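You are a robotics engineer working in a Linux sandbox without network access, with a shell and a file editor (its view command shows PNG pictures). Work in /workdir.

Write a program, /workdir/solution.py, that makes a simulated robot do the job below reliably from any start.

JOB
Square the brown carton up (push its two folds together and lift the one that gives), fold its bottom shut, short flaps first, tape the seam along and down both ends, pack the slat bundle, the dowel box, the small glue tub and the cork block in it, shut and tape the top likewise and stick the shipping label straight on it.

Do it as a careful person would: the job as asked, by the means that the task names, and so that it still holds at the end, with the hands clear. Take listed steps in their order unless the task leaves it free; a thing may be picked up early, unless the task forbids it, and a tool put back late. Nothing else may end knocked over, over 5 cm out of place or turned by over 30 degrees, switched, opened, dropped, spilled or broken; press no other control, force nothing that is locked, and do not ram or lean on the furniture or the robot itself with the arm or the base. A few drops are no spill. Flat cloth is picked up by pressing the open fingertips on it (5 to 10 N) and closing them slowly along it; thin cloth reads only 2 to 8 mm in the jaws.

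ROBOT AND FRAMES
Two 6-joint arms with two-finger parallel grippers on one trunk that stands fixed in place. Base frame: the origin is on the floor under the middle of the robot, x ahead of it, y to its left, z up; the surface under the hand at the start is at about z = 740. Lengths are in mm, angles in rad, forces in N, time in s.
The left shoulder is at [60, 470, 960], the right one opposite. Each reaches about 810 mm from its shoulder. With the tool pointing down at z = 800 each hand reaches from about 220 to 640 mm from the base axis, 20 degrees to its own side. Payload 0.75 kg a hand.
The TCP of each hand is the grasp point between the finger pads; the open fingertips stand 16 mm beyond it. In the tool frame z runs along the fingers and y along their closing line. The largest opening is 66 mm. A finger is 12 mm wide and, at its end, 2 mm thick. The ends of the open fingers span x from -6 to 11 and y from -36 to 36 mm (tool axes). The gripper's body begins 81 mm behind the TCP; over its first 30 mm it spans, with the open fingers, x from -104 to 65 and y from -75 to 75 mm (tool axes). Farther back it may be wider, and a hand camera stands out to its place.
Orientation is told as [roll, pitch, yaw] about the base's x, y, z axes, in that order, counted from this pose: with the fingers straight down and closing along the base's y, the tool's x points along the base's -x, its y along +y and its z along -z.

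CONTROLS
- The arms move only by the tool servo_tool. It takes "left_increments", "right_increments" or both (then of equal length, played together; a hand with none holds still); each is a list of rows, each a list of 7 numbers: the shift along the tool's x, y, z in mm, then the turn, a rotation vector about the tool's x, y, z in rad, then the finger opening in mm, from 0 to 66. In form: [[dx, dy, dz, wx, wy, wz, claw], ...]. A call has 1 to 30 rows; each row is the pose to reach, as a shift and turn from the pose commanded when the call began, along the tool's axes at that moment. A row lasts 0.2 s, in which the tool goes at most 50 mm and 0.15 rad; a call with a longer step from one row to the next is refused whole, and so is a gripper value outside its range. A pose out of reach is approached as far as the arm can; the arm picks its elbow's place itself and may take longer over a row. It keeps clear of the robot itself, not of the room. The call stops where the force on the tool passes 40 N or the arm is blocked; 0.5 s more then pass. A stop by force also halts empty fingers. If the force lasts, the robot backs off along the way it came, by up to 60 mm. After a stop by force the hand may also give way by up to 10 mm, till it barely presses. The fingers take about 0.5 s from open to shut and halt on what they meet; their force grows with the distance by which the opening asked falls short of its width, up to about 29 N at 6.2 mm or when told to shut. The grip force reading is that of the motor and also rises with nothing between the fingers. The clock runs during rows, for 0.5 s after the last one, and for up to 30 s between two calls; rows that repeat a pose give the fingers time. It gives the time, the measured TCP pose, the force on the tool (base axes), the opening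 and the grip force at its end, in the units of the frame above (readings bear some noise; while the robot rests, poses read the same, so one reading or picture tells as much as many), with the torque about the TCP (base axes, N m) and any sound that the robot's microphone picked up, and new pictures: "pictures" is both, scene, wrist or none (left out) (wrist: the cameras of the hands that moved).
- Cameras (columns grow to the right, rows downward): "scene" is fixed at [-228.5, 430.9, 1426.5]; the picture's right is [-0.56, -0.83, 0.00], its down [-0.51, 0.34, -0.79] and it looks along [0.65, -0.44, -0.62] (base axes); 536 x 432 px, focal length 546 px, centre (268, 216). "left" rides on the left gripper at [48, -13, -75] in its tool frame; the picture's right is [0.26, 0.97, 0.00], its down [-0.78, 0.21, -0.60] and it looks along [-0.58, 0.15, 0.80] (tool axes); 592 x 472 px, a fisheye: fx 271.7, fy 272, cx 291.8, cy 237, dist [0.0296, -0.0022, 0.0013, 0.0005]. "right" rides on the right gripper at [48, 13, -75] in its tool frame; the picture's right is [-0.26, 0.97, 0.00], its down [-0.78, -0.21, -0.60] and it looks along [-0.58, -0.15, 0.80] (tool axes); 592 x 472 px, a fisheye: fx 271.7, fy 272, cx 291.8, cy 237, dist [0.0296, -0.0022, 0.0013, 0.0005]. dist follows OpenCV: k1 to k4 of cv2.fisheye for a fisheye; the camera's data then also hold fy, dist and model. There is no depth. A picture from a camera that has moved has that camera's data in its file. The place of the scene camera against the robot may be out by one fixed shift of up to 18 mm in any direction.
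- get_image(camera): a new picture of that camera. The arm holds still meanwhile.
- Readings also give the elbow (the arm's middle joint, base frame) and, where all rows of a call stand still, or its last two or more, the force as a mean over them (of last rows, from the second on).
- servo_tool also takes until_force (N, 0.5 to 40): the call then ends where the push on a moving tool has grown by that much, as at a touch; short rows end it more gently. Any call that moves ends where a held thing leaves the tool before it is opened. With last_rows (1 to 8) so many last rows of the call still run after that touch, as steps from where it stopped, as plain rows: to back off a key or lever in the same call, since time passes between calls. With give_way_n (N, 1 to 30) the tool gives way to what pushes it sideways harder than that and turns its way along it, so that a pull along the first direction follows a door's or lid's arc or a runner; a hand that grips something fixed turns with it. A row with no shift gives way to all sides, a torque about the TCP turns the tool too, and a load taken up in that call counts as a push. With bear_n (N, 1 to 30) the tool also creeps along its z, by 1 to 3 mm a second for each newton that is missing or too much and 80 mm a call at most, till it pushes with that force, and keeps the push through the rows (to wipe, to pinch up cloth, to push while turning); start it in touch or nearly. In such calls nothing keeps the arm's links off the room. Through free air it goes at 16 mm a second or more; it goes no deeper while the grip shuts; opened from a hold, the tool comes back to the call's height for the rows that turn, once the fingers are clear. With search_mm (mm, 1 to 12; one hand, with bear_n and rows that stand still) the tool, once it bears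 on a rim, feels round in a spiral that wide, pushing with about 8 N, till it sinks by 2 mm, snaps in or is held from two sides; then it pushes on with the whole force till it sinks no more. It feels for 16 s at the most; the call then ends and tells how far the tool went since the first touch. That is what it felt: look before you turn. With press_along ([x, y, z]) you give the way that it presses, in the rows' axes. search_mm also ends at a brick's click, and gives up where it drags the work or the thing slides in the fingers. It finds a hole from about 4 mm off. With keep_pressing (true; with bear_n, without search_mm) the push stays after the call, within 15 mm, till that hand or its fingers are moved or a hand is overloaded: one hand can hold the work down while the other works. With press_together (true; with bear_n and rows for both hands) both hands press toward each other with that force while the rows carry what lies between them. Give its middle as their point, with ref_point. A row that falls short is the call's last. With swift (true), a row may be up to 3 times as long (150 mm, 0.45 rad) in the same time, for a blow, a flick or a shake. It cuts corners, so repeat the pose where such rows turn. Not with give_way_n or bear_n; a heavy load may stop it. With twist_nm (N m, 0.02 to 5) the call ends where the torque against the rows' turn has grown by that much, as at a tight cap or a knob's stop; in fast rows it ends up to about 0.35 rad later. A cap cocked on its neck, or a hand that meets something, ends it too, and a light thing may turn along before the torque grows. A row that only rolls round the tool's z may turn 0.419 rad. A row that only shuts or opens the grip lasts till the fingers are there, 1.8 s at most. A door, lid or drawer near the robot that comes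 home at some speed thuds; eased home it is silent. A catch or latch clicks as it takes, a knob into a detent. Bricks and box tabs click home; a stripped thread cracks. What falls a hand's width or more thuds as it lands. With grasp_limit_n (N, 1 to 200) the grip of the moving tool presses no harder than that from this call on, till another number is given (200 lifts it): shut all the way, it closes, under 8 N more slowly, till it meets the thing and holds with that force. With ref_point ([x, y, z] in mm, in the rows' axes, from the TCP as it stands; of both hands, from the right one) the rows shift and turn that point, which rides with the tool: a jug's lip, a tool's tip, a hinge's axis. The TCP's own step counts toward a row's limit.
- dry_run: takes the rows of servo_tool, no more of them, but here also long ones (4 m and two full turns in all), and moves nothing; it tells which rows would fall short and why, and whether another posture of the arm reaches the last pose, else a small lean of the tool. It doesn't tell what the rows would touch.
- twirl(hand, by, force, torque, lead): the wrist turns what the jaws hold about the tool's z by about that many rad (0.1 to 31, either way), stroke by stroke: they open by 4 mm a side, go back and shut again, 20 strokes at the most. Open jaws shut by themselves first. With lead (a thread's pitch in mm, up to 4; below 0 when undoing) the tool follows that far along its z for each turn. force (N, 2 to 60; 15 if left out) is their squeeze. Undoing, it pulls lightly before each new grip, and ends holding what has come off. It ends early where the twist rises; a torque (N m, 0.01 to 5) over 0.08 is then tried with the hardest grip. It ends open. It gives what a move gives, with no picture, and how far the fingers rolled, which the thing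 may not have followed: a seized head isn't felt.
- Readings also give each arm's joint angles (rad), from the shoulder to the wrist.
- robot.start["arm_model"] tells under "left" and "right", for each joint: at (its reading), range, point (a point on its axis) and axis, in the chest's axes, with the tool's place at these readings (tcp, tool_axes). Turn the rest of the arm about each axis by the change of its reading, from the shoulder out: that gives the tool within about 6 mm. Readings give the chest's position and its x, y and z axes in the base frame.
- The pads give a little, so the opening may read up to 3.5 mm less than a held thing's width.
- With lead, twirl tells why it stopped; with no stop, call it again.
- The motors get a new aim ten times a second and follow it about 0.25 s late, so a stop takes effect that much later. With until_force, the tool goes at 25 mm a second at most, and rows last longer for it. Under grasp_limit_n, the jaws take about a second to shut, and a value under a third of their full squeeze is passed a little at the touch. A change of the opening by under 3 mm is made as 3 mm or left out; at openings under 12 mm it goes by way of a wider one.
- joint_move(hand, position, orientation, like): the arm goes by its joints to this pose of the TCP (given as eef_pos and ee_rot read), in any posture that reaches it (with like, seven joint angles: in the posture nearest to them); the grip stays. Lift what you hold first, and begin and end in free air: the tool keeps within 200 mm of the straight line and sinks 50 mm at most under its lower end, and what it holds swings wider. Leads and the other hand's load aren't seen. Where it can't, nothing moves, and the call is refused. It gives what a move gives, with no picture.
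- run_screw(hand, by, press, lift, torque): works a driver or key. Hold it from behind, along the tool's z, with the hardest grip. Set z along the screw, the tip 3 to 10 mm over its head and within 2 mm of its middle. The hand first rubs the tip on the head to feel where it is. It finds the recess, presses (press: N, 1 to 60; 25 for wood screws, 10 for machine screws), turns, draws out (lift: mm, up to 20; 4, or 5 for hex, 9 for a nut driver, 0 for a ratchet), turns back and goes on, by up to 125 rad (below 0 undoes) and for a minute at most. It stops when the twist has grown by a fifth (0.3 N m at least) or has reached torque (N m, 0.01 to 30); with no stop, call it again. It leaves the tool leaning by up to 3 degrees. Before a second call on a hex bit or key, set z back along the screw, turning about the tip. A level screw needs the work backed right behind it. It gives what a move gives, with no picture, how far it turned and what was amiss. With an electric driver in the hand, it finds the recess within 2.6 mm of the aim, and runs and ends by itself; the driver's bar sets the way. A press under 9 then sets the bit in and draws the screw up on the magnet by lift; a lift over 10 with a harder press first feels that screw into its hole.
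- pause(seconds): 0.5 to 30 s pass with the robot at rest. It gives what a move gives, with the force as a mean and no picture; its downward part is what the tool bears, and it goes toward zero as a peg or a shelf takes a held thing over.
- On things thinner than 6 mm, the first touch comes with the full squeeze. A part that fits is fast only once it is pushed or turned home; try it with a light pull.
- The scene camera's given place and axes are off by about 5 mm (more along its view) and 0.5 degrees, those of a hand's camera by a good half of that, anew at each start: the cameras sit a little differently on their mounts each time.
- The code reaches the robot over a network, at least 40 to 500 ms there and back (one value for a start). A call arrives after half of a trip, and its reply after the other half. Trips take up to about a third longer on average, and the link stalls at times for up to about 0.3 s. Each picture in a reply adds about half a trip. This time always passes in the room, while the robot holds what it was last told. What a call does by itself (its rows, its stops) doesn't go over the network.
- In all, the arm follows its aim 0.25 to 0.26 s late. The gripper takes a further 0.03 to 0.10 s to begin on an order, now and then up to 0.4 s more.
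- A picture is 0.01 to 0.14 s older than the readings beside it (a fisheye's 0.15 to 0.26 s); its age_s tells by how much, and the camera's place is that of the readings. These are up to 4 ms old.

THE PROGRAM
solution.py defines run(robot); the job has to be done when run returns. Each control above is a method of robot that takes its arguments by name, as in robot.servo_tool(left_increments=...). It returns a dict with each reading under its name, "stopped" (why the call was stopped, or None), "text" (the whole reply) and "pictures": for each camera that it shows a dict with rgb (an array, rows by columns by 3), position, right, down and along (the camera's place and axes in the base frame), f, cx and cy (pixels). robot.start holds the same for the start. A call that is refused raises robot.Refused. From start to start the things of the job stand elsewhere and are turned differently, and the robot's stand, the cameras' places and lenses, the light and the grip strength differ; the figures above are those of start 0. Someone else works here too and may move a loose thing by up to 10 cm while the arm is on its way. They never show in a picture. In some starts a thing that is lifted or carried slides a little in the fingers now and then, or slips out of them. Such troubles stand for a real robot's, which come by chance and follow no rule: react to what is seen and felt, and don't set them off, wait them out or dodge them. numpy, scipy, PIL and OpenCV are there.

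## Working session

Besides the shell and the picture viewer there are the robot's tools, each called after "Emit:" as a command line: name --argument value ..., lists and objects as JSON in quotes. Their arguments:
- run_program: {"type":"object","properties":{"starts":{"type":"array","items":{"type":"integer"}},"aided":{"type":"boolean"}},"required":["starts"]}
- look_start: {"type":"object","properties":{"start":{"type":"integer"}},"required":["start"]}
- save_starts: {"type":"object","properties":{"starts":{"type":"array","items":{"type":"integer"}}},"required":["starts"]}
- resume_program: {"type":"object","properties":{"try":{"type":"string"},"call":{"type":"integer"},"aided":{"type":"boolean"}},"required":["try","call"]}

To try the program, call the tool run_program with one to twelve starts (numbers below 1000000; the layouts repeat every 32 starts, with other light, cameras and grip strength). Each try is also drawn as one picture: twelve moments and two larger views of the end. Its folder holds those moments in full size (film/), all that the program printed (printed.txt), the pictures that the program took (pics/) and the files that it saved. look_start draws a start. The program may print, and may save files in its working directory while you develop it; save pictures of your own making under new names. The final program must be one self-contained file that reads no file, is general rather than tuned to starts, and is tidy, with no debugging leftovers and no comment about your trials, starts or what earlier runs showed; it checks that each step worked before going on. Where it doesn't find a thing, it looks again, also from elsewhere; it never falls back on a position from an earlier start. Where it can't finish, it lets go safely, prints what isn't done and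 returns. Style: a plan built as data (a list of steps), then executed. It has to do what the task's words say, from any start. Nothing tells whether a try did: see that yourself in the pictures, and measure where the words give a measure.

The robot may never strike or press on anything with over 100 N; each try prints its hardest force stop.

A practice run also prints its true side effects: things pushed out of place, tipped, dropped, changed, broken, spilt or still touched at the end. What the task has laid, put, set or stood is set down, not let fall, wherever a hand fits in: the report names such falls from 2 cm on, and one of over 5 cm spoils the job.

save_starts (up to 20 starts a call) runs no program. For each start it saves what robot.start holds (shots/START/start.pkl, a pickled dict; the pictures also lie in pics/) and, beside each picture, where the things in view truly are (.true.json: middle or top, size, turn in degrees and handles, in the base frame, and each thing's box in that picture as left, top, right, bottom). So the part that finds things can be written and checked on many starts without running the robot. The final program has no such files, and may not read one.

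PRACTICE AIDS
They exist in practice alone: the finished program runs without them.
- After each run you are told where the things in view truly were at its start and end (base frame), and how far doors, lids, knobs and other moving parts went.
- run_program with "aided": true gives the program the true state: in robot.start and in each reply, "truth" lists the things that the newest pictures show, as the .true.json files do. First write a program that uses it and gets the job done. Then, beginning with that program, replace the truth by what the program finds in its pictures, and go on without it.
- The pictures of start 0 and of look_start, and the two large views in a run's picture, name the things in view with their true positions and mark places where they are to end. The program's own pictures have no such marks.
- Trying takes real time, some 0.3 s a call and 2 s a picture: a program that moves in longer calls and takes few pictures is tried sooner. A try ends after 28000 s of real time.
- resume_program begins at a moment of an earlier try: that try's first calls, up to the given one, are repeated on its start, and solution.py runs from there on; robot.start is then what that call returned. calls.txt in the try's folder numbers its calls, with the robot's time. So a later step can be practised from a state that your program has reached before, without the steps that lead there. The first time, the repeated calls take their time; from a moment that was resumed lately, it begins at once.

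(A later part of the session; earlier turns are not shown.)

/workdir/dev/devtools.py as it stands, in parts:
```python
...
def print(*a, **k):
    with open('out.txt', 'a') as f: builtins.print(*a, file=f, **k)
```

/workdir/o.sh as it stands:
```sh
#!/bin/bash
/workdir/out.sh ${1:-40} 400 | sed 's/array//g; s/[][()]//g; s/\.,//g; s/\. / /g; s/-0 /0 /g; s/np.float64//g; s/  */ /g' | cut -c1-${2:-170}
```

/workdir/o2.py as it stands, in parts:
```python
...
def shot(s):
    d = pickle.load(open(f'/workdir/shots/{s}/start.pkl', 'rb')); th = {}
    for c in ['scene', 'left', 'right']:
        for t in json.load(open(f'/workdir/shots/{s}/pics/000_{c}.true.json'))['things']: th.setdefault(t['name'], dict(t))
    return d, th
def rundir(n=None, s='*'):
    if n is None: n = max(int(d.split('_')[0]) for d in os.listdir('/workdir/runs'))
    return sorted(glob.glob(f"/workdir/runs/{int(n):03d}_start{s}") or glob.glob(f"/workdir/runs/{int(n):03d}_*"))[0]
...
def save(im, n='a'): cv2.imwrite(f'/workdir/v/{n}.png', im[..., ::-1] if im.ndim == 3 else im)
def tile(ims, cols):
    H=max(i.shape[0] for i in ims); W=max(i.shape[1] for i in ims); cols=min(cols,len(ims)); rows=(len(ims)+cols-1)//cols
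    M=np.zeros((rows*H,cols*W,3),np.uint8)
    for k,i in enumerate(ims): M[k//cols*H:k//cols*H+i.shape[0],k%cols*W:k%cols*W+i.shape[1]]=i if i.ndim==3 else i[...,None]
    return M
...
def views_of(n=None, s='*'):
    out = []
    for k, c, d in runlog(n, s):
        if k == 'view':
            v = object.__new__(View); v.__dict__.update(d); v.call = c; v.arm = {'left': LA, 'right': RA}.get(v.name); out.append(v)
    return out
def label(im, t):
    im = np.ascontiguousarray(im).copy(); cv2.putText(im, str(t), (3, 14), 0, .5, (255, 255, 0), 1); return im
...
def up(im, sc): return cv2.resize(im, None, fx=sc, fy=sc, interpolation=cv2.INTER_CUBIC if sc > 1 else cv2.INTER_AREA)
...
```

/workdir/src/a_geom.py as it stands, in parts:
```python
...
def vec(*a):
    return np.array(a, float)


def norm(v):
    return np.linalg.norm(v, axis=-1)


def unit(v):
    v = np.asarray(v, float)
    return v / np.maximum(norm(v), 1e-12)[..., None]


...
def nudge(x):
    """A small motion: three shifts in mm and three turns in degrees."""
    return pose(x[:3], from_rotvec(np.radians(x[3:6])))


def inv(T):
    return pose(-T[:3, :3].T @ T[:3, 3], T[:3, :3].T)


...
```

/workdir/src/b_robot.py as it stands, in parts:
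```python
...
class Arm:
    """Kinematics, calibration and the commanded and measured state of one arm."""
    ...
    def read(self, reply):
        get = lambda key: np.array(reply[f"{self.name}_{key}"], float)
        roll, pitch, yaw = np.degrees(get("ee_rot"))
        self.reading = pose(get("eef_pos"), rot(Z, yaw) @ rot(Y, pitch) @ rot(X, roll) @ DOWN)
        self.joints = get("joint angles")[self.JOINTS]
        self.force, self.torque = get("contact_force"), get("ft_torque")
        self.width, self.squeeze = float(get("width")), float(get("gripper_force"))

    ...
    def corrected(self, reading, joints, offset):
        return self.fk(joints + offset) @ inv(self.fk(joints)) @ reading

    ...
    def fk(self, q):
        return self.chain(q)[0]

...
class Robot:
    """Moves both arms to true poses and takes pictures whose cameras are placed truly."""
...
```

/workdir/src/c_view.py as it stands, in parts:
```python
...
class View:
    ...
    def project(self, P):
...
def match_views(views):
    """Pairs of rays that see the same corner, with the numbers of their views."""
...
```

Emit:
run_program --starts '[0,2,5,9,19]' --aided true

```text
start 0: the program ran to its end; ended at 112 s after 66 calls; force stops 0; side effects: pk carton left is still touched; picture: runs/082_start0/film.png
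truly, at the start (base frame, mm): brown carton middle [425.0, 41.0, 742.0], turned -72.0 degrees; slat bundle middle [485.0, 258.0, 755.0], turned 96.0 degrees; brown carton inside top [388.0, 29.0, 818.0], turned -72.0 degrees; dowel box middle [342.0, 241.0, 757.0], turned 29.0 degrees; small glue tub middle [594.0, 128.0, 757.0], turned -51.0 degrees; cork block middle [408.0, 394.0, 754.0], turned -35.0 degrees; shipping label middle [438.0, -535.0, 815.0], turned -85.0 degrees; brown carton back bottom flap middle [393.0, -127.0, 751.0], turned to 0.0 degrees (shut 90.0, open 0.0); brown carton back wall middle [472.0, -101.0, 751.0], turned to 178.0 degrees (shut 90.0, open 0.0); brown carton front bottom flap middle [346.0, 15.0, 742.0], turned to 0.0 degrees (shut 90.0, open 0.0); brown carton left top flap middle [490.0, 100.0, 748.0], turned to 0.0 degrees (shut 90.0, open 0.0); brown carton left wall middle [414.0, 75.0, 748.0], turned to 2.0 degrees (shut 90.0, open 0.0); brown carton left bottom flap middle [339.0, 50.0, 748.0], turned to 0.0 degrees (shut 90.0, open 0.0); brown carton front top flap middle [505.0, 68.0, 742.0], turned to 0.0 degrees (shut 90.0, open 0.0); brown carton back top flap middle [552.0, -75.0, 751.0], turned to 0.0 degrees (shut 90.0, open 0.0); red tape gun middle [489.0, -379.0, 769.0], turned 2.0 degrees
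truly, at the end (base frame, mm): brown carton middle [418.0, 44.0, 742.0], turned -67.0 degrees; slat bundle middle [485.0, 260.0, 755.0], turned 96.0 degrees; brown carton inside top [382.0, 29.0, 818.0], turned -67.0 degrees; dowel box middle [343.0, 241.0, 757.0], turned 29.0 degrees; small glue tub middle [594.0, 128.0, 757.0], turned -51.0 degrees; cork block middle [408.0, 394.0, 754.0], turned -35.0 degrees; shipping label middle [438.0, -535.0, 815.0], turned -85.0 degrees; brown carton left wall middle [405.0, 77.0, 748.0], turned to 2.0 degrees (shut 90.0, open 0.0); brown carton back wall middle [476.0, -94.0, 751.0], turned to 178.0 degrees (shut 90.0, open 0.0); brown carton left top flap middle [478.0, 108.0, 748.0], turned to 0.0 degrees (shut 90.0, open 0.0); brown carton back bottom flap middle [399.0, -126.0, 751.0], turned to 0.0 degrees (shut 90.0, open 0.0); brown carton left bottom flap middle [331.0, 46.0, 748.0], turned to 0.0 degrees (shut 90.0, open 0.0); brown carton back top flap middle [554.0, -61.0, 751.0], turned to 0.0 degrees (shut 90.0, open 0.0); brown carton front top flap middle [496.0, 77.0, 742.0], turned to 0.0 degrees (shut 90.0, open 0.0); brown carton front bottom flap middle [341.0, 12.0, 742.0], turned to 0.0 degrees (shut 90.0, open 0.0); red tape gun middle [489.0, -379.0, 769.0], turned 2.0 degrees
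truly, parts that move: brown carton back bottom flap turns from 90 (shut) to 0 (open) degrees: 0 at the start, 0 to 0 on the way, 0 at the end; brown carton back wall turns from 90 (shut) to 0 (open) degrees: 178 at the start, 178 to 178 on the way, 178 at the end; brown carton front bottom flap turns from 90 (shut) to 0 (open) degrees: 0 at the start, 0 to 0 on the way, 0 at the end; brown carton left top flap turns from 90 (shut) to 0 (open) degrees: 0 at the start, 0 to 0 on the way, 0 at the end; brown carton left wall turns from 90 (shut) to 0 (open) degrees: 2 at the start, 2 to 2 on the way, 2 at the end; brown carton left bottom flap turns from 90 (shut) to 0 (open) degrees: 0 at the start, 0 to 0 on the way, 0 at the end; brown carton front top flap turns from 90 (shut) to 0 (open) degrees: 0 at the start, 0 to 0 on the way, 0 at the end; brown carton back top flap turns from 90 (shut) to 0 (open) degrees: 0 at the start, 0 to 0 on the way, 0 at the end

start 2: the program ran to its end; ended at 192 s after 113 calls; force stops 0; side effects: none; picture: runs/082_start2/film.png
truly, at the start (base frame, mm): brown carton middle [406.0, 92.0, 742.0], turned -104.0 degrees; slat bundle middle [395.0, 321.0, 755.0], turned -42.0 degrees; brown carton inside top [367.0, 101.0, 818.0], turned -104.0 degrees; dowel box middle [339.0, 501.0, 757.0], turned 130.0 degrees; small glue tub middle [599.0, 429.0, 757.0], turned 166.0 degrees; cork block middle [546.0, 237.0, 754.0], turned 172.0 degrees; shipping label middle [396.0, -437.0, 815.0], turned -116.0 degrees; brown carton back wall middle [370.0, -54.0, 751.0], turned to 178.0 degrees (shut 90.0, open 0.0); brown carton back bottom flap middle [289.0, -34.0, 751.0], turned to 0.0 degrees (shut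 90.0, open 0.0); brown carton front bottom flap middle [324.0, 112.0, 742.0], turned to 0.0 degrees (shut 90.0, open 0.0); brown carton back top flap middle [452.0, -74.0, 751.0], turned to 0.0 degrees (shut 90.0, open 0.0); brown carton left wall middle [414.0, 126.0, 748.0], turned to 2.0 degrees (shut 90.0, open 0.0); brown carton left bottom flap middle [336.0, 145.0, 748.0], turned to 0.0 degrees (shut 90.0, open 0.0); brown carton front top flap middle [487.0, 72.0, 742.0], turned to 0.0 degrees (shut 90.0, open 0.0); brown carton left top flap middle [492.0, 107.0, 748.0], turned to 0.0 degrees (shut 90.0, open 0.0); red tape gun middle [518.0, -211.0, 769.0], turned 19.0 degrees
truly, at the end (base frame, mm): brown carton middle [342.0, -120.0, 861.0], turned -33.0 degrees; slat bundle middle [395.0, 321.0, 755.0], turned -42.0 degrees; brown carton inside top [384.0, -55.0, 901.0], turned -33.0 degrees; dowel box middle [339.0, 501.0, 757.0], turned 130.0 degrees; small glue tub middle [599.0, 429.0, 757.0], turned 166.0 degrees; cork block middle [546.0, 237.0, 754.0], turned 172.0 degrees; shipping label middle [396.0, -437.0, 815.0], turned -116.0 degrees; brown carton front bottom flap middle [342.0, -120.0, 945.0], turned to 0.2 degrees (shut 90.0, open 0.0); brown carton left bottom flap middle [298.0, 1.0, 941.0], turned to 0.0 degrees (shut 90.0, open 0.0); brown carton back bottom flap middle [442.0, -1.0, 945.0], turned to -1.5 degrees (shut 90.0, open 0.0); brown carton right bottom flap middle [485.0, -122.0, 941.0], turned to -0.0 degrees (shut 90.0, open 0.0); brown carton left wall middle [298.0, 1.0, 861.0], turned to 82.9 degrees (shut 90.0, open 0.0); brown carton back wall middle [441.0, -2.0, 861.0], turned to 97.1 degrees (shut 90.0, open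 0.0); brown carton right wall middle [485.0, -122.0, 861.0], turned to 82.9 degrees (shut 90.0, open 0.0); brown carton left top flap middle [298.0, 1.0, 782.0], turned to 0.0 degrees (shut 90.0, open 0.0); brown carton front top flap middle [343.0, -119.0, 778.0], turned to 1.3 degrees (shut 90.0, open 0.0)
truly, parts that move: brown carton back wall turns from 90 (shut) to 0 (open) degrees: 178 at the start, 45 to 178 on the way, 97.1 at the end; brown carton back bottom flap turns from 90 (shut) to 0 (open) degrees: 0 at the start, -6.4 to 0 on the way, -1.5 at the end; brown carton front bottom flap turns from 90 (shut) to 0 (open) degrees: 0 at the start, 0 to 0.2 on the way, 0.2 at the end; brown carton back top flap turns from 90 (shut) to 0 (open) degrees: 0 at the start, -0.4 to 0 on the way, -0.4 at the end; brown carton left wall turns from 90 (shut) to 0 (open) degrees: 2 at the start, 2 to 135 on the way, 82.9 at the end; brown carton left bottom flap turns from 90 (shut) to 0 (open) degrees: 0 at the start, 0 to 0 on the way, 0 at the end; brown carton front top flap turns from 90 (shut) to 0 (open) degrees: 0 at the start, 0 to 1.3 on the way, 1.3 at the end; brown carton left top flap turns from 90 (shut) to 0 (open) degrees: 0 at the start, 0 to 0 on the way, 0 at the end

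start 5: the program ran to its end; ended at 219 s after 117 calls; force stops 0; side effects: none; picture: runs/082_start5/film.png
truly, at the start (base frame, mm): brown carton middle [445.0, 234.0, 742.0], turned -76.0 degrees; slat bundle middle [466.0, 394.0, 755.0], turned 177.0 degrees; brown carton inside top [407.0, 224.0, 818.0], turned -76.0 degrees; dowel box middle [420.0, 503.0, 757.0], turned -86.0 degrees; small glue tub middle [696.0, 239.0, 757.0], turned 92.0 degrees; cork block middle [682.0, 426.0, 754.0], turned 79.0 degrees; shipping label middle [610.0, -351.0, 815.0], turned -93.0 degrees; brown carton back bottom flap middle [399.0, 68.0, 751.0], turned to 0.0 degrees (shut 90.0, open 0.0); brown carton back wall middle [481.0, 88.0, 751.0], turned to 178.0 degrees (shut 90.0, open 0.0); brown carton left bottom flap middle [359.0, 249.0, 748.0], turned to 0.0 degrees (shut 90.0, open 0.0); brown carton left wall middle [437.0, 268.0, 748.0], turned to 2.0 degrees (shut 90.0, open 0.0); brown carton front bottom flap middle [364.0, 214.0, 742.0], turned to 0.0 degrees (shut 90.0, open 0.0); brown carton back top flap middle [562.0, 108.0, 751.0], turned to 0.0 degrees (shut 90.0, open 0.0); brown carton left top flap middle [514.0, 287.0, 748.0], turned to 0.0 degrees (shut 90.0, open 0.0); red tape gun middle [609.0, -200.0, 769.0], turned 4.0 degrees
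truly, at the end (base frame, mm): brown carton middle [459.0, 304.0, 742.0], turned -90.0 degrees; slat bundle middle [468.0, 437.0, 755.0], turned 180.0 degrees; brown carton inside top [419.0, 304.0, 818.0], turned -90.0 degrees; dowel box middle [420.0, 504.0, 757.0], turned -87.0 degrees; small glue tub middle [696.0, 239.0, 757.0], turned 92.0 degrees; cork block middle [682.0, 426.0, 754.0], turned 79.0 degrees; shipping label middle [610.0, -351.0, 815.0], turned -93.0 degrees; brown carton left bottom flap middle [379.0, 339.0, 748.0], turned to 0.0 degrees (shut 90.0, open 0.0); brown carton left wall middle [459.0, 339.0, 748.0], turned to 2.0 degrees (shut 90.0, open 0.0); brown carton front bottom flap middle [375.0, 304.0, 742.0], turned to 0.0 degrees (shut 90.0, open 0.0); brown carton right wall middle [458.0, 119.0, 744.0], turned to 2.0 degrees (shut 90.0, open 0.0); brown carton right top flap middle [538.0, 118.0, 744.0], turned to -0.0 degrees (shut 90.0, open 0.0); brown carton left top flap middle [539.0, 339.0, 748.0], turned to 0.0 degrees (shut 90.0, open 0.0); brown carton front top flap middle [543.0, 303.0, 742.0], turned to 0.0 degrees (shut 90.0, open 0.0); brown carton back wall middle [458.0, 154.0, 751.0], turned to 178.0 degrees (shut 90.0, open 0.0); brown carton back top flap middle [542.0, 154.0, 751.0], turned to 0.0 degrees (shut 90.0, open 0.0)
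truly, parts that move: brown carton back bottom flap turns from 90 (shut) to 0 (open) degrees: 0 at the start, 0 to 0 on the way, 0 at the end; brown carton back wall turns from 90 (shut) to 0 (open) degrees: 178 at the start, 178 to 178 on the way, 178 at the end; brown carton left bottom flap turns from 90 (shut) to 0 (open) degrees: 0 at the start, 0 to 0 on the way, 0 at the end; brown carton left wall turns from 90 (shut) to 0 (open) degrees: 2 at the start, 2 to 2 on the way, 2 at the end; brown carton front bottom flap turns from 90 (shut) to 0 (open) degrees: 0 at the start, 0 to 0 on the way, 0 at the end; brown carton back top flap turns from 90 (shut) to 0 (open) degrees: 0 at the start, 0 to 0 on the way, 0 at the end; brown carton left top flap turns from 90 (shut) to 0 (open) degrees: 0 at the start, 0 to 0 on the way, 0 at the end; brown carton front top flap turns from 90 (shut) to 0 (open) degrees: 0 at the start, 0 to 0 on the way, 0 at the end

start 9: the program ran to its end; ended at 174 s after 110 calls; force stops 0; side effects: none; picture: runs/082_start9/film.png
truly, at the start (base frame, mm): slat bundle middle [433.0, 175.0, 755.0], turned -1.0 degrees; brown carton inside top [476.0, -36.0, 818.0], turned -92.0 degrees; dowel box middle [434.0, 341.0, 757.0], turned 102.0 degrees; small glue tub middle [639.0, 296.0, 757.0], turned 82.0 degrees; cork block middle [571.0, 196.0, 754.0], turned 129.0 degrees; shipping label middle [534.0, -564.0, 815.0], turned -117.0 degrees; brown carton back bottom flap middle [426.0, -184.0, 751.0], turned to 0.0 degrees (shut 90.0, open 0.0); brown carton front bottom flap middle [432.0, -34.0, 742.0], turned to 0.0 degrees (shut 90.0, open 0.0); brown carton left bottom flap middle [437.0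, 1.0, 748.0], turned to 0.0 degrees (shut 90.0, open 0.0); brown carton back wall middle [510.0, -187.0, 751.0], turned to 178.0 degrees (shut 90.0, open 0.0); brown carton left wall middle [517.0, -2.0, 748.0], turned to 2.0 degrees (shut 90.0, open 0.0); brown carton back top flap middle [594.0, -190.0, 751.0], turned to 0.0 degrees (shut 90.0, open 0.0); brown carton front top flap middle [600.0, -40.0, 742.0], turned to 0.0 degrees (shut 90.0, open 0.0); brown carton left top flap middle [597.0, -5.0, 748.0], turned to 0.0 degrees (shut 90.0, open 0.0); red tape gun middle [509.0, -398.0, 769.0], turned -3.0 degrees
truly, at the end (base frame, mm): brown carton middle [345.0, -120.0, 861.0], turned -33.0 degrees; slat bundle middle [435.0, 116.0, 755.0], turned 1.0 degrees; brown carton inside top [387.0, -55.0, 901.0], turned -33.0 degrees; dowel box middle [434.0, 341.0, 757.0], turned 102.0 degrees; small glue tub middle [639.0, 296.0, 757.0], turned 82.0 degrees; cork block middle [571.0, 196.0, 754.0], turned 129.0 degrees; shipping label middle [534.0, -564.0, 815.0], turned -117.0 degrees; brown carton front bottom flap middle [345.0, -120.0, 945.0], turned to 0.1 degrees (shut 90.0, open 0.0); brown carton left bottom flap middle [300.0, 1.0, 941.0], turned to 0.0 degrees (shut 90.0, open 0.0); brown carton back bottom flap middle [443.0, -1.0, 945.0], turned to -1.5 degrees (shut 90.0, open 0.0); brown carton right bottom flap middle [487.0, -122.0, 941.0], turned to -0.0 degrees (shut 90.0, open 0.0); brown carton left wall middle [300.0, 1.0, 861.0], turned to 83.2 degrees (shut 90.0, open 0.0); brown carton back wall middle [443.0, -1.0, 861.0], turned to 96.8 degrees (shut 90.0, open 0.0); brown carton right wall middle [487.0, -122.0, 861.0], turned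 to 83.2 degrees (shut 90.0, open 0.0); brown carton left top flap middle [300.0, 1.0, 782.0], turned to 0.0 degrees (shut 90.0, open 0.0); brown carton front top flap middle [345.0, -119.0, 778.0], turned to 1.4 degrees (shut 90.0, open 0.0)
truly, parts that move: brown carton back bottom flap turns from 90 (shut) to 0 (open) degrees: 0 at the start, -6.6 to 0 on the way, -1.5 at the end; brown carton front bottom flap turns from 90 (shut) to 0 (open) degrees: 0 at the start, 0 to 0.1 on the way, 0.1 at the end; brown carton left bottom flap turns from 90 (shut) to 0 (open) degrees: 0 at the start, 0 to 0 on the way, 0 at the end; brown carton back wall turns from 90 (shut) to 0 (open) degrees: 178 at the start, 45 to 178 on the way, 96.8 at the end; brown carton left wall turns from 90 (shut) to 0 (open) degrees: 2 at the start, 2 to 135 on the way, 83.2 at the end; brown carton back top flap turns from 90 (shut) to 0 (open) degrees: 0 at the start, 0 to 0.1 on the way, 0.1 at the end; brown carton front top flap turns from 90 (shut) to 0 (open) degrees: 0 at the start, 0 to 1.4 on the way, 1.4 at the end; brown carton left top flap turns from 90 (shut) to 0 (open) degrees: 0 at the start, 0 to 0 on the way, 0 at the end

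start 19: the program ran to its end; ended at 165 s after 87 calls; force stops 0; side effects: none; picture: runs/082_start19/film.png
truly, at the start (base frame, mm): brown carton middle [320.0, -34.0, 742.0], turned -97.0 degrees; slat bundle middle [457.0, 171.0, 755.0], turned -9.0 degrees; brown carton inside top [281.0, -29.0, 818.0], turned -97.0 degrees; dowel box middle [517.0, 351.0, 757.0], turned -57.0 degrees; cork block middle [354.0, 304.0, 754.0], turned -82.0 degrees; shipping label middle [509.0, -571.0, 815.0], turned -83.0 degrees; brown carton back wall middle [301.0, -182.0, 751.0], turned to 178.0 degrees (shut 90.0, open 0.0); brown carton back top flap middle [385.0, -193.0, 751.0], turned to 0.0 degrees (shut 90.0, open 0.0); brown carton back bottom flap middle [218.0, -172.0, 751.0], turned to 0.0 degrees (shut 90.0, open 0.0); brown carton front top flap middle [403.0, -44.0, 742.0], turned to 0.0 degrees (shut 90.0, open 0.0); brown carton left wall middle [325.0, 1.0, 748.0], turned to 2.0 degrees (shut 90.0, open 0.0); brown carton left top flap middle [404.0, -9.0, 748.0], turned to 0.0 degrees (shut 90.0, open 0.0); brown carton front bottom flap middle [237.0, -23.0, 742.0], turned to 0.0 degrees (shut 90.0, open 0.0); brown carton left bottom flap middle [245.0, 11.0, 748.0], turned to 0.0 degrees (shut 90.0, open 0.0); red tape gun middle [496.0, -402.0, 769.0], turned -1.0 degrees
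truly, at the end (base frame, mm): brown carton middle [299.0, -161.0, 742.0], turned -93.0 degrees; slat bundle middle [457.0, 171.0, 755.0], turned -9.0 degrees; brown carton inside top [260.0, -159.0, 819.0], turned -93.0 degrees; dowel box middle [517.0, 351.0, 757.0], turned -57.0 degrees; small glue tub middle [559.0, 32.0, 757.0], turned -53.0 degrees; cork block middle [354.0, 304.0, 754.0], turned -82.0 degrees; shipping label middle [509.0, -571.0, 815.0], turned -83.0 degrees; brown carton back bottom flap middle [207.0, -306.0, 750.0], turned to 0.5 degrees (shut 90.0, open 0.0); brown carton back wall middle [291.0, -310.0, 751.0], turned to 178.0 degrees (shut 90.0, open 0.0); brown carton back top flap middle [374.0, -315.0, 751.0], turned to 0.1 degrees (shut 90.0, open 0.0); brown carton front bottom flap middle [215.0, -156.0, 743.0], turned to 0.9 degrees (shut 90.0, open 0.0); brown carton left bottom flap middle [221.0, -121.0, 750.0], turned to -1.1 degrees (shut 90.0, open 0.0); brown carton left wall middle [301.0, -126.0, 749.0], turned to 2.0 degrees (shut 90.0, open 0.0); brown carton front top flap middle [383.0, -166.0, 742.0], turned to 0.2 degrees (shut 90.0, open 0.0); brown carton left top flap middle [381.0, -130.0, 749.0], turned to 0.0 degrees (shut 90.0, open 0.0); red tape gun middle [496.0, -402.0, 769.0], turned -1.0 degrees
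truly, parts that move: brown carton back wall turns from 90 (shut) to 0 (open) degrees: 178 at the start, 169.5 to 178 on the way, 178 at the end; brown carton back top flap turns from 90 (shut) to 0 (open) degrees: 0 at the start, 0 to 0.1 on the way, 0.1 at the end; brown carton back bottom flap turns from 90 (shut) to 0 (open) degrees: 0 at the start, 0 to 2.4 on the way, 0.5 at the end; brown carton front top flap turns from 90 (shut) to 0 (open) degrees: 0 at the start, 0 to 0.2 on the way, 0.2 at the end; brown carton left wall turns from 90 (shut) to 0 (open) degrees: 2 at the start, 2 to 10.5 on the way, 2 at the end; brown carton left top flap turns from 90 (shut) to 0 (open) degrees: 0 at the start, 0 to 0 on the way, 0 at the end; brown carton front bottom flap turns from 90 (shut) to 0 (open) degrees: 0 at the start, 0 to 0.9 on the way, 0.9 at the end; brown carton left bottom flap turns from 90 (shut) to 0 (open) degrees: 0 at the start, -1.1 to 0 on the way, -1.1 at the end
```

```bash
cd /workdir; cat out.sh; ./o.sh 60 170 | grep -v "^pressed\|pick"
```

```text
#!/bin/bash
cd /workdir; n=$(ls runs | tail -1 | cut -c1-3); for d in runs/${n}_*; do echo "== $d"; tail -${1:-60} $d/out.txt | cut -c1-${2:-170}; done
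== runs/082_start0
cal -0.19 -0.26 -0.02 0.1 -0.11 0.07 1.55 -0.46 1.6 0.36 0.17 0.12 0.12 -0.18 -0.1 -0.1 -0.24 0.39 2.41 1.98 -2.51 0.25 0.22 0.13 -4.48 7.57 2.95 0.09 0.01 -0.19 1442 121
CK survey call 42 t=69
 slide 130 0, 0, 0, 0
 C #49 449 -35 748 yaw -71.8 z -0.95 -0.31 0 corner 2.0 0 0 0 0 0 0 0 0.
 touch 4.069477178249144 2.2963967567930688
 contact 9 11.553018360187366
lifted #58 l 373 141 764 err -11.3 -18.1 5.8 -1.7 0 -2 F 0 1 -4 w 0.0 21.7
lifted #58 r 448 -111 807 err -46.8 65.3 4.7 2.2 1 6.6 F -1 -1 -3 w 66.0 0.0
 C #61 450 -43 750 yaw -66.9 z -0.92 -0.39 0 corner 2.0 0 0 0 0 0 0 0 0.
 contact 10.5 9.734146359197894
 ! 66 stopped in row 10 right hand: the arm was blocked hand on something outside; the commanded pose is now the measured one 'stopped in row 10 right hand: the arm was b
FAILURE square_up stopped in row 10 right hand: the arm was blocked hand on something outside; the commanded pose is now the measured one
== runs/082_start19
cal -0.18 -0.1 0.03 2.04 -1.24 -5.25 -0.69 1.82 -3.45 0.01 -0.26 -0.13 -0.88 0.08 -0.21 0.59 1.91 0.06 1.51 0.23 0.28 0.09 -0.09 -0.12 2.97 0.79 7.46 -0.16 0.07 0.35 1049
CK survey call 42 t=75
 slide 130 0, 0, 12, 180
 C #51 311 -113 748 yaw -97.2 z -0.99 0.13 0 corner 2.0 0 0 0 0 0 0 0 0.
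 touch -0.29465170015407693 2.003601539173996
 contact 9 9.760767394235131
lifted #59 l 336 88 754 err 0 -1.7 0 -0.1 -0.5 -0.5 F 0 20 4 w 0.0 23.3
lifted #59 r 295 -257 801 err -0.8 3.1 -0.9 -0.1 0 0 F -1 -17 -7 w 66.0 0.7
 C #62 310 -105 761 yaw -96.8 z -0.99 0.12 0 corner 10.5 2 -2 0 0 0 0 0 0.
98 #67 3 0 4 F-1 1 2 w0 0 -5 4 F0 2 -1 w66 | 295 -241 749 yaw -93.2 z -1 0.06 0 corner 2.0 0 -2 1 -1 0 0 0 0.
over #71 -1 0 1 F 2 -5 -4 w0 3 -4 1 F5 0 3 w66 | 295 -241 749 yaw -93.2 z -1 0.06 0 corner 2.0 0 -2 1 -1 0 0 0 0.
 C #76 295 -241 749 yaw -93.2 z -1 0.06 0 corner 2.0 0 -2 1 -1 0 0 0 0.
CK square_up call 76 t=142
 C #86 295 -241 749 yaw -93.2 z -1 0.06 0 corner 2.0 0 -2 1 -1 0 0 0 0.
CK looks call 86 t=159
right -99, -99, -99, -99, -99, -99, -99, -99, -99, -99, -99, -99, -99, -99, -99, -99, -99, -99, -99, -99, -99, -99, -99, -99, -99, -99, -99, -99
 ease 39, 33, 72, 68, 60, 33, 41, 30
 dist -106, -109, -29, 37, 37, 37, 37, 103
 ball 1 73 -272 738 12 20 42 -112.
 hands 608, 589, 574, 507, 431, 351, 356, 338
FAILURE stand_up the hands cannot get there
== runs/082_start2
cal -1.01 -0.33 -0.45 1.27 2.45 1.17 0.79 0.6 -7.74 -0.13 0.02 -0.01 1.08 -0.28 -0.45 -1.23 -1.18 1.8 -5.9 -0.06 2.89 0.2 -0.12 0 9.63 10.31 -8.02 -0.09 -0.48 -0.23 951 6
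CK survey call 42 t=68
 slide 170 0, 0, 12, 180
 C #50 388 14 748 yaw -103.7 z -0.97 0.24 0 corner 2.0 0 0 0 0 0 0 0 0.
 touch 3.8076991474815713 6.260952745886197
 contact 9 9.354606931269359
lifted #58 l 433 208 759 err -3.1 -4.6 1 0.1 0 -0.4 F 10 16 0 w 0.0 17.5
lifted #58 r 353 -128 805 err -2.6 2.6 -0.1 -0.2 0.3 -0.1 F -4 -18 -3 w 66.0 0.2
 C #61 385 15 762 yaw -104.0 z -0.97 0.24 0 corner 12.0 0 0 0 0 0 0 0 0.
98 #66 -24 4 -21 F-12 8 4 w0 -1 7 -2 F 1 14 0 w64 | 382 -58 822 yaw -108.3 z -0.95 0.31 0 corner 89.4 0 0 0 0 0 0 0 0.
over #70 -1 1 0 F 0 -5 -6 w0 -2 18 -5 F11 19 3 w64 | 388 -18 798 yaw -105.2 z -0.97 0.26 0 corner 135.0 0 0 0 0 0 0 0 0.
 C #75 360 -105 820 yaw -104.8 z -0.97 0.26 0 corner 85.1 0 0 0 0 0 0 0 0.
CK square_up call 75 t=128
 C #84 360 -105 820 yaw -104.8 z -0.97 0.25 0 corner 85.1 0 0 0 0 0 0 0 0.
CK looks call 84 t=142
 C #97 382 -62 901 yaw -33.4 z 0.01 -0.05 1 corner 82.8 -2 0 0 0 0 0 0 0.
 C #105 391 -66 863 yaw -33.2 z 0 0 1 corner 82.9 -2 0 0 0 0 0 0 0.
CK stand_up call 105 t=179
 C #113 392 -66 863 yaw -33.2 z 0 0 1 corner 82.9 -2 0 0 0 0 0 1 0.
CK looks2 call 113 t=191
== runs/082_start5
cal -0.48 0.49 -0.12 0.09 1.43 1.48 1.38 -0.05 -3.66 -0.21 -0.18 -0.15 0.55 0.39 0.21 -0.76 -0.97 -3.45 0.47 0.82 4.61 -0.25 0.05 0.01 6.1 -4.78 13.24 0.22 -0.12 0.22 133
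CK survey call 42 t=80
 slide 210 0, 0, 24, 0
 C #50 463 156 748 yaw -76.3 z -0.97 -0.24 0 corner 2.0 0 0 0 0 0 0 0 0.
 touch 6.486135522626682 -0.44080136911388834
 contact 9 9.610929678258458
lifted #59 l 402 320 765 err -13 -34.6 4.1 -2.1 0.6 -4.6 F 1 0 -2 w 0.0 25.7
lifted #59 r 420 76 810 err -71.3 65.8 12.4 2.8 0 7.1 F 3 3 -3 w 66.0 0.1
 C #62 460 218 748 yaw -88.6 z -1 -0.02 0 corner 2.0 0 0 0 0 0 0 0 0.
 contact 10.5 10.497628555678602
lifted #68 l 402 319 765 err -13 -35.1 4.8 -1.8 0.5 -4.5 F 3 0 -4 w 0.0 25.6
lifted #68 r 419 77 811 err -72.2 65.9 11.3 2.6 0.1 7.1 F 2 1 -4 w 66.0 0.1
 C #71 460 218 748 yaw -88.6 z -1 -0.02 0 corner 2.0 0 0 0 0 0 0 0 0.
 contact 7.5 8.44847289828158
lifted #77 l 402 319 767 err -12.8 -35.6 6.4 -2.1 0.4 -4.5 F -1 0 -2 w 0.0 26.0
lifted #77 r 420 75 808 err -71.7 64.6 11.2 2.4 0.3 6.8 F 1 3 -4 w 66.0 0.1
 C #80 459 223 748 yaw -90.0 z -1 0 0 corner 2.0 0 0 0 0 0 0 0 0.
 contact 12 11.94600117989637
lifted #86 l 401 316 768 err -13.4 -38 7 -2.1 0.6 -4.6 F 0 0 0 w 0.0 25.9
lifted #86 r 414 81 814 err -77.7 70.9 13.4 2.8 0.1 7.8 F 1 1 -3 w 66.0 0.0
 C #89 459 223 748 yaw -90.0 z -1 0 0 corner 2.0 0 0 0 0 0 0 0 0.
 contact 9.5 9.015896625738378
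lifted #95 l 400 316 768 err -14.3 -38.7 7.4 -2.1 0.6 -5 F 0 1 -2 w 0.0 25.1
lifted #95 r 409 83 808 err -82.6 72.6 11.2 2.7 0.2 8.2 F 0 -1 -4 w 66.0 0.0
 C #98 459 223 748 yaw -90.0 z -1 0 0 corner 2.0 0 0 0 0 0 0 0 0.
 contact 11 11.32726784158308
lifted #104 l 400 314 769 err -14.1 -40.8 7.9 -2.2 0.3 -5.4 F -1 0 -2 w 0.0 26.0
lifted #104 r 408 85 811 err -83.7 74 12 2.8 0.2 8.2 F 0 0 -4 w 66.0 0.1
 C #107 459 223 748 yaw -90.0 z -1 0 0 corner 2.0 0 0 0 0 0 0 0 0.
 contact 8 6.978369077460911
lifted #113 l 402 315 769 err -12.5 -39.6 8.3 -2.4 0.1 -5.2 F 1 0 -1 w 0.0 25.9
lifted #113 r 407 83 807 err -84.5 72.8 11.1 2.5 0.3 8.4 F 0 1 -4 w 66.0 0.0
 C #116 459 224 748 yaw -90.2 z -1 0 0 corner 2.0 0 0 0 0 0 0 0 0.
FAILURE square_up the fold does not give
== runs/082_start9
cal -1.87 -0.08 -0.18 4.42 1.72 -2.84 -1.09 -1.67 0.13 0.21 -0.12 -0.05 0.66 -0.08 -0.05 -0.96 0.31 -0.13 -1.23 1.88 -4.16 -0.03 -0.18 -0.1 2.97 9.88 5.53 -0.37 0.49 -0.0
CK survey call 42 t=65
 slide 130 12, 0, 0, 0
 C #49 513 -117 748 yaw -92.2 z -1 0.04 0 corner 2.0 0 0 0 0 0 0 0 0.
 touch 2.443176838873569 1.2203844816829807
 contact 9 8.999935047468398
lifted #60 l 511 82 756 err -6.4 -5 0 0.4 -0.5 -1.7 F 3 16 1 w 0.0 21.3
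lifted #60 r 507 -263 802 err -0.3 2.8 0.3 -0.3 -0.3 1 F 1 -19 -2 w 66.2 0.4
 C #63 509 -114 762 yaw -91.2 z -1 0.02 0 corner 12.8 0 0 0 0 0 0 0 0.
98 #68 -14 33 -34 F-8 21 2 w0 -1 2 0 F 2 11 3 w65 | 528 -154 836 yaw -100.9 z -0.98 0.19 0 corner 99.3 0 0 0 0 0 0 0 0.
over #72 -2 -1 0 F 3 -3 -7 w0 6 12 -6 F 8 15 8 w65 | 529 -118 798 yaw -96.3 z -0.99 0.11 0 corner 135.0 0 0 0 0 0 0 0 0.
 C #77 514 -197 820 yaw -93.2 z -1 0.06 0 corner 83.9 0 0 0 0 0 0 0 0.
CK square_up call 77 t=122
 C #86 514 -197 820 yaw -93.2 z -1 0.06 0 corner 83.9 0 0 0 0 0 0 0 0.
CK looks call 86 t=132
 C #96 386 -62 900 yaw -34.1 z -0.01 -0.04 1 corner 83.2 -2 0 0 0 0 0 0 0.
 C #103 394 -66 863 yaw -33.1 z 0 0 1 corner 83.2 -2 0 0 0 0 0 1 0.
CK stand_up call 103 t=163
 C #110 394 -66 863 yaw -33.1 z 0 0 1 corner 83.2 -2 0 0 0 0 0 1 0.
CK looks2 call 110 t=174
```

```bash
cd /workdir
rm -f v/a.png; ./py - <<'EOF'
from o2 import *
ims=[]
for s,calls in ((0,[59]),(5,[60]),(9,[67,68]),(19,[60,62])):
    ims+=[label(up(v.rgb,.66),f'{s}/{v.call}') for v in views_of(82,s) if v.call in calls]
save(tile(ims,3))
for s in (0,2,5,9,19):
    vs=[v for v in views_of(82,s) if v.call<42]
    for n in ('left','right'):
        w=[v for v in vs if v.name==n]
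        g=np.percentile([v.rgb[...,0] for v in w],70,axis=0)
        out=[]
        v=w[0]; A=Arm(n,shot(s)[0]); 
        for side in (-1,1):
            P=vec(-6,side*34,16)
            est=inv(A.corrected(v.reading,v.joints,0*v.joints))
            v0=object.__new__(View); v0.__dict__.update(vars(v)); v0.T=A.mount
            uv=v0.project(P); a,b=uv.astype(int)
            sub=cv2.resize(g[b-25:b+25,a-25:a+25],None,fx=4,fy=4); m=sub<(sub.max()+sub.min())/2
            ys,xs=np.nonzero(m); d=unit(v0.project(P+(0,-side*.6,1))-uv); k=np.argmax(xs*d[0]+ys*d[1])
            seen=vec(xs[k],ys[k])/4-.375+(a-25,b-25)
            x=np.array(open(rundir(82,s)+'/out.txt').read().split('[')[1].split(']')[0].split(),float)[6+12*(n=='right'):][:6]
            v0.T=A.mount@nudge(x)
            out+=[(seen-uv).round(1),(v0.project(P)-uv).round(1)]
        print(s,n,*out)
EOF
```

```text
0 left [ -0. -26.] [-6.   2.5] [  7.6 -25.7] [-3.4  2.6]
0 right [-12.9 -25.8] [-4.8 -3.1] [-14.1 -26.1] [-9.1 -3.2]
2 left [  9.9 -25.5] [4.1 0.7] [  3.2 -26.1] [-6.4 -1.7]
2 right [  3.9 -26.2] [12.6  0.9] [ 15.5 -25.6] [17.3  0.4]
5 left [  5.4 -25.8] [0.6 0.4] [  5.  -25.7] [-4.5 -0.5]
5 right [-11.5 -25.6] [-4.5 -3.4] [ -0.4 -26. ] [ 2.4 -5.2]
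9 left [  6.5 -26.1] [3.1 5.1] [ 13.6 -25.6] [3.1 5. ]
9 right [ -0.7 -25.8] [ 6.2 -4.4] [ -3.1 -26.1] [ 0.4 -2.9]
19 left [ 12.3 -25.4] [ 5.9 -3.4] [  8.9 -25.5] [ 0.6 -3.9]
19 right [-12.9 -26.3] [-3.2 -0.3] [ -7.4 -25.8] [-3.  -0.2]
```

View /workdir/v/a.png

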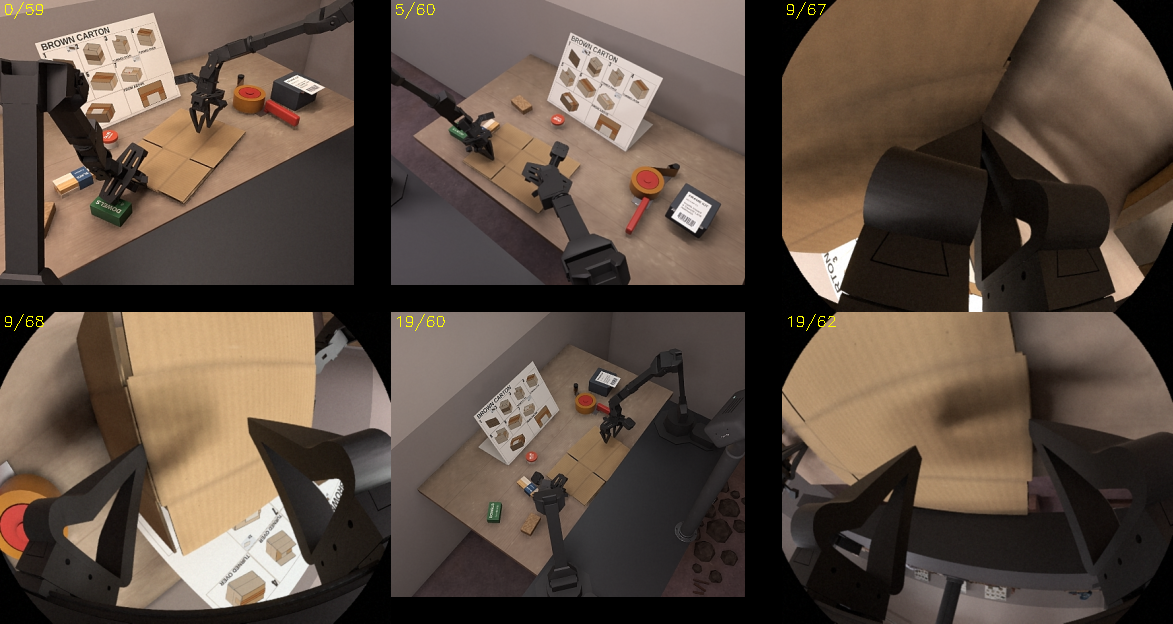

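```bash
cd /workdir && cat > tipfit.py <<'EOF'
from o2 import *
def survey_of(n,s):
    d=pickle.load(open(f'/workdir/shots/{s}/start.pkl','rb'))
    robot=Robot(type('L',(),dict(start=d)))
    vs=[v for v in views_of(n,s) if v.step=='survey']
    for v in vs: v.arm={'left':robot.left,'right':robot.right}.get(v.name)
    return robot,vs
def tips(w,A):
    g=np.percentile([v.rgb[...,0] for v in w],70,axis=0)
    v0=object.__new__(View); v0.__dict__.update(vars(w[0])); v0.T=A.mount; out=[]
    for side in (-1,1):
        P=vec(9,side*34,16); uv=v0.project(P); a,b=uv.astype(int)
        sub=cv2.resize(g[b-25:b+25,a-25:a+25],None,fx=4,fy=4); m=sub<(sub.max()+sub.min())/2
        ys,xs=np.nonzero(m); d=unit(v0.project(P+(0,-side*.6,1))-uv); k=np.argmax(xs*d[0]+ys*d[1])
        out.append((P,uv,vec(xs[k],ys[k])/4-.375+(a-25,b-25),sub))
    return v0,out
if __name__=='__main__':
  ims=[]
  for s in (0,2,5,9,19):
    robot,vs=survey_of(82,s)
    for A in robot.arms:
        v0,t=tips([v for v in vs if v.arm is A],A)
        x=np.array(open(rundir(82,s)+'/out.txt').read().split('[')[1].split(']')[0].split(),float)[6+12*(A.name=='right'):][:6]
        v0.T=A.mount@nudge(x)
        print(s,A.name,*[f'{(seen-uv).round(1)} vs {(v0.project(P)-uv).round(1)}' for P,uv,seen,_ in t]); ims+=[k[3].astype(np.uint8) for k in t]
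  save(tile([up(i,.5) for i in ims],10))
EOF
rm -f v/a.png; ./py tipfit.py
```

```text
0 left [-3.1  3.5] vs [-6.4  2.1] [-6.6  2.4] vs [-3.3  2.1]
0 right [-0.1  0.2] vs [-4.6 -2.6] [-11.8   1.2] vs [-9.8 -2.6]
2 left [7.5 3.2] vs [4.1 3.3] [-9.7 -0.4] vs [-7.7  0.2]
2 right [18.2  2.2] vs [12.8 -0.3] [18.9  2.6] vs [18.6 -0.2]
5 left [2.2 4.1] vs [0.4 1.8] [-8.9  1.8] vs [-5.1  0.4]
5 right [-0.2 -2.4] vs [-5.3 -4.8] [ 2.5 -4.4] vs [ 2.3 -7.1]
9 left [3.4 2.8] vs [3.2 5.2] [-1.   3.6] vs [3.4 5.3]
9 right [11.9 -1.3] vs [ 7.1 -3.6] [-0.4  2.6] vs [ 0.5 -1.6]
19 left [10.  -0.3] vs [ 6.2 -2.4] [-2.6 -2.6] vs [ 0.1 -3.2]
19 right [0.6 1.2] vs [-3.3 -0.3] [-4.5  2.9] vs [-3.2 -0.5]
```

View /workdir/v/a.png

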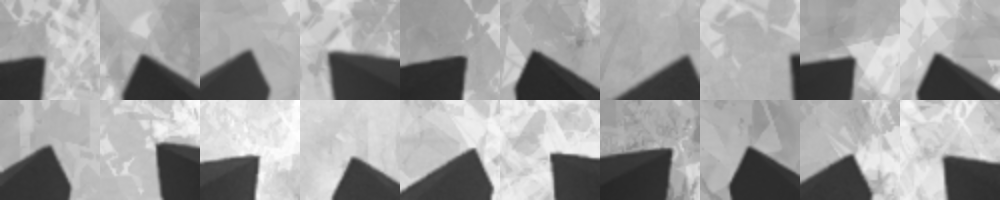

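```bash
cd /workdir; cat > plane.py <<'EOF'
from tipfit import *
def tri(vs,m):
    i,j,a,b=m; T=np.array([v.T for v in vs]); a=np.einsum('nij,nj->ni',T[i,:3,:3],a); b=np.einsum('nij,nj->ni',T[j,:3,:3],b); base=T[j,:3,3]-T[i,:3,3]
    n=np.cross(a,b); t=(np.cross(base,b)*n).sum(1)/(n*n).sum(1); ok=(norm(n)>.3)&(abs((base*unit(n)).sum(1))<1.5)
    return T[i,:3,3]+a*t[:,None],ok
if __name__=='__main__':
  for s in (0,2,5,9,19):
    robot,vs=survey_of(82,s); m=match_views(vs); pickle.dump(m,open(f'/tmp/m{s}.pkl','wb'))
    P,ok=tri(vs,m); ok&=abs(P[:,2]-740)<7; nm=np.array([v.name for v in vs])
    print(s,len(P),robot.link.start['chest position'],robot.link.start['chest axes'][0],[ (a.fk(a.joints)-a.reading)[:3,3].round(1) for a in robot.arms])
    for a,b in (('left','left'),('right','right'),('left','right')):
        k=ok&(((nm[m[0]]==a)&(nm[m[1]]==b))|((nm[m[0]]==b)&(nm[m[1]]==a))); print('  ',a,b,k.sum(),k.any() and (np.percentile(P[k,2],(25,50,75)).round(1),P[k,:2].mean(0).round()),end='')
    print()
    th=vs[-1].truth; P,ok=tri(vs,m)
    for n in ('shipping label','dowel box','small glue tub','slat bundle','cork block'):
        c=th[n]['centre']; top=c[2]+th[n]['size'][2]/2; k=ok&(norm(P[:,:2]-c[:2])<(50 if 'lab' in n else 24))&(abs(P[:,2]-top)<12)
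        print('  ',n[:5],k.sum(),k.any() and np.median(P[k,2]-top).round(1),end='')
    print()
EOF
./py plane.py 2>&1 | sed 's/array//g'
```

```text
0 9721 [0.1, -0.1, 960.0] [1.0, 0.0004, 0.0] [([ 0. , -0.3,  0. ]), ([-0.1, -0. , -0.5])]
   left left 12 (([741.6, 742.1, 743.2]), ([578., 373.]))   right right 26 (([741.4, 742.8, 743.9]), ([ 655., -256.]))   left right 10 (([739.7, 742. , 746. ]), ([686., -69.]))
   shipp 23 3.5   dowel 16 0.6   small 59 2.2   slat  87 1.5   cork  24 2.2
2 7190 [0.1, 0.1, 960.1] [1.0, 0.0, 0.0] [([-0.4, -0.3, -0.2]), ([ 0.4,  0. , -0.1])]
   left left 9 (([741.7, 742.7, 744.2]), ([584., 449.]))   right right 1 (([741.7, 741.7, 741.7]), ([373., 304.]))   left right 0 False
   shipp 56 4.8   dowel 0 False   small 32 5.9   slat  17 3.3   cork  29 4.6
5 9775 [-0.1, -0.2, 959.9] [1.0, 0.0, 0.0] [([0. , 0. , 0.3]), ([ 0.3,  0.1, -0.4])]
   left left 48 (([740.1, 742.9, 744.2]), ([686., 275.]))   right right 35 (([735.4, 736.5, 740.9]), ([ 581., -129.]))   left right 46 (([736.8, 741. , 741.9]), ([715., 148.]))
   shipp 62 -3.5   dowel 7 -2.6   small 19 -6.7   slat  32 -3.3   cork  58 -4.8
9 6086 [-0.2, 0.0, 959.9] [1.0, 0.0, 0.0] [([ 0.1, -0. ,  0.2]), ([-0.2,  0. , -0.1])]
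   left left 19 (([738.6, 739.3, 740.5]), ([602., 121.]))   right right 1 (([737.9, 737.9, 737.9]), ([ 868., -281.]))   left right 8 (([741.6, 742.6, 743.8]), ([601.,  70.]))
   shipp 9 1.4   dowel 20 -2.8   small 8 0.9   slat  53 -0.7   cork  68 -1.2
19 7585 [0.1, -0.2, 959.9] [1.0, 0.0004, 0.0] [([ 0.1, -0.4,  0.4]), ([-0. , -0.3, -0.1])]
   left left 18 (([738.7, 739.2, 740. ]), ([587., 253.]))   right right 9 (([743.7, 744. , 745.3]), ([625.,  17.]))   left right 1 (([746.4, 746.4, 746.4]), ([634.,   8.]))
   shipp 59 2.4   dowel 5 -0.0   small 80 -0.0   slat  41 -0.3   cork  83 -0.6
```

```bash
cd /workdir && cat > ortho.py <<'EOF'
from tipfit import *
def ortho(vs,z,res=2):
    xs,ys=np.arange(860,160,-res),np.arange(700,-700,-res); G=np.stack([*np.meshgrid(xs,ys,indexing='ij'),np.full((len(xs),len(ys)),z)],-1); ims=[];ws=[]
    for v in vs:
        uv=v.project(G).astype(np.float32); im=np.log(cv2.remap(v.rgb,uv[...,0],uv[...,1],cv2.INTER_LINEAR)+8.)
        d=v.eye-G; w=d[...,2]**2/norm(d)**4
        if v.arm:
            g=np.percentile([k.rgb[...,0] for k in vs if k.arm is v.arm],70,axis=0); free=cv2.erode((g>cv2.threshold(g.astype(np.uint8),0,1,cv2.THRESH_OTSU)[0]).astype(np.uint8),np.ones((9,9)))
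        else: free=np.ones(v.rgb.shape[:2],np.uint8)
        w=w*cv2.remap(free,uv[...,0],uv[...,1],cv2.INTER_NEAREST)
        k=(w>0)&(G[...,0]>320)&(G[...,0]<650)&(abs(G[...,1])<600)
        ims.append(im-np.median(im[k],0)); ws.append(w)
    ims,ws=np.array(ims),np.array(ws); o=np.argsort(-ws,0)[:5]
    return np.median(np.take_along_axis(ims,o[...,None],0),0),(ws>0).sum(0)
if __name__=='__main__':
  out=[]
  for s in (0,5,19):
    r,vs=survey_of(82,s); im,n=ortho(vs,765,2.4); print(n[40:-40].min())
    out+=[np.clip(np.exp(im)*(160,130,110),0,255).astype(np.uint8),np.clip(np.dstack([(im[...,0]-im[...,1])*300+100,(im[...,1]-im[...,2])*400+100,im[...,1]*100+100]),0,255).astype(np.uint8)]
  save(tile(out,2))
EOF
rm -f v/a.png; ./py ortho.py
```

```text
3
3
4
```

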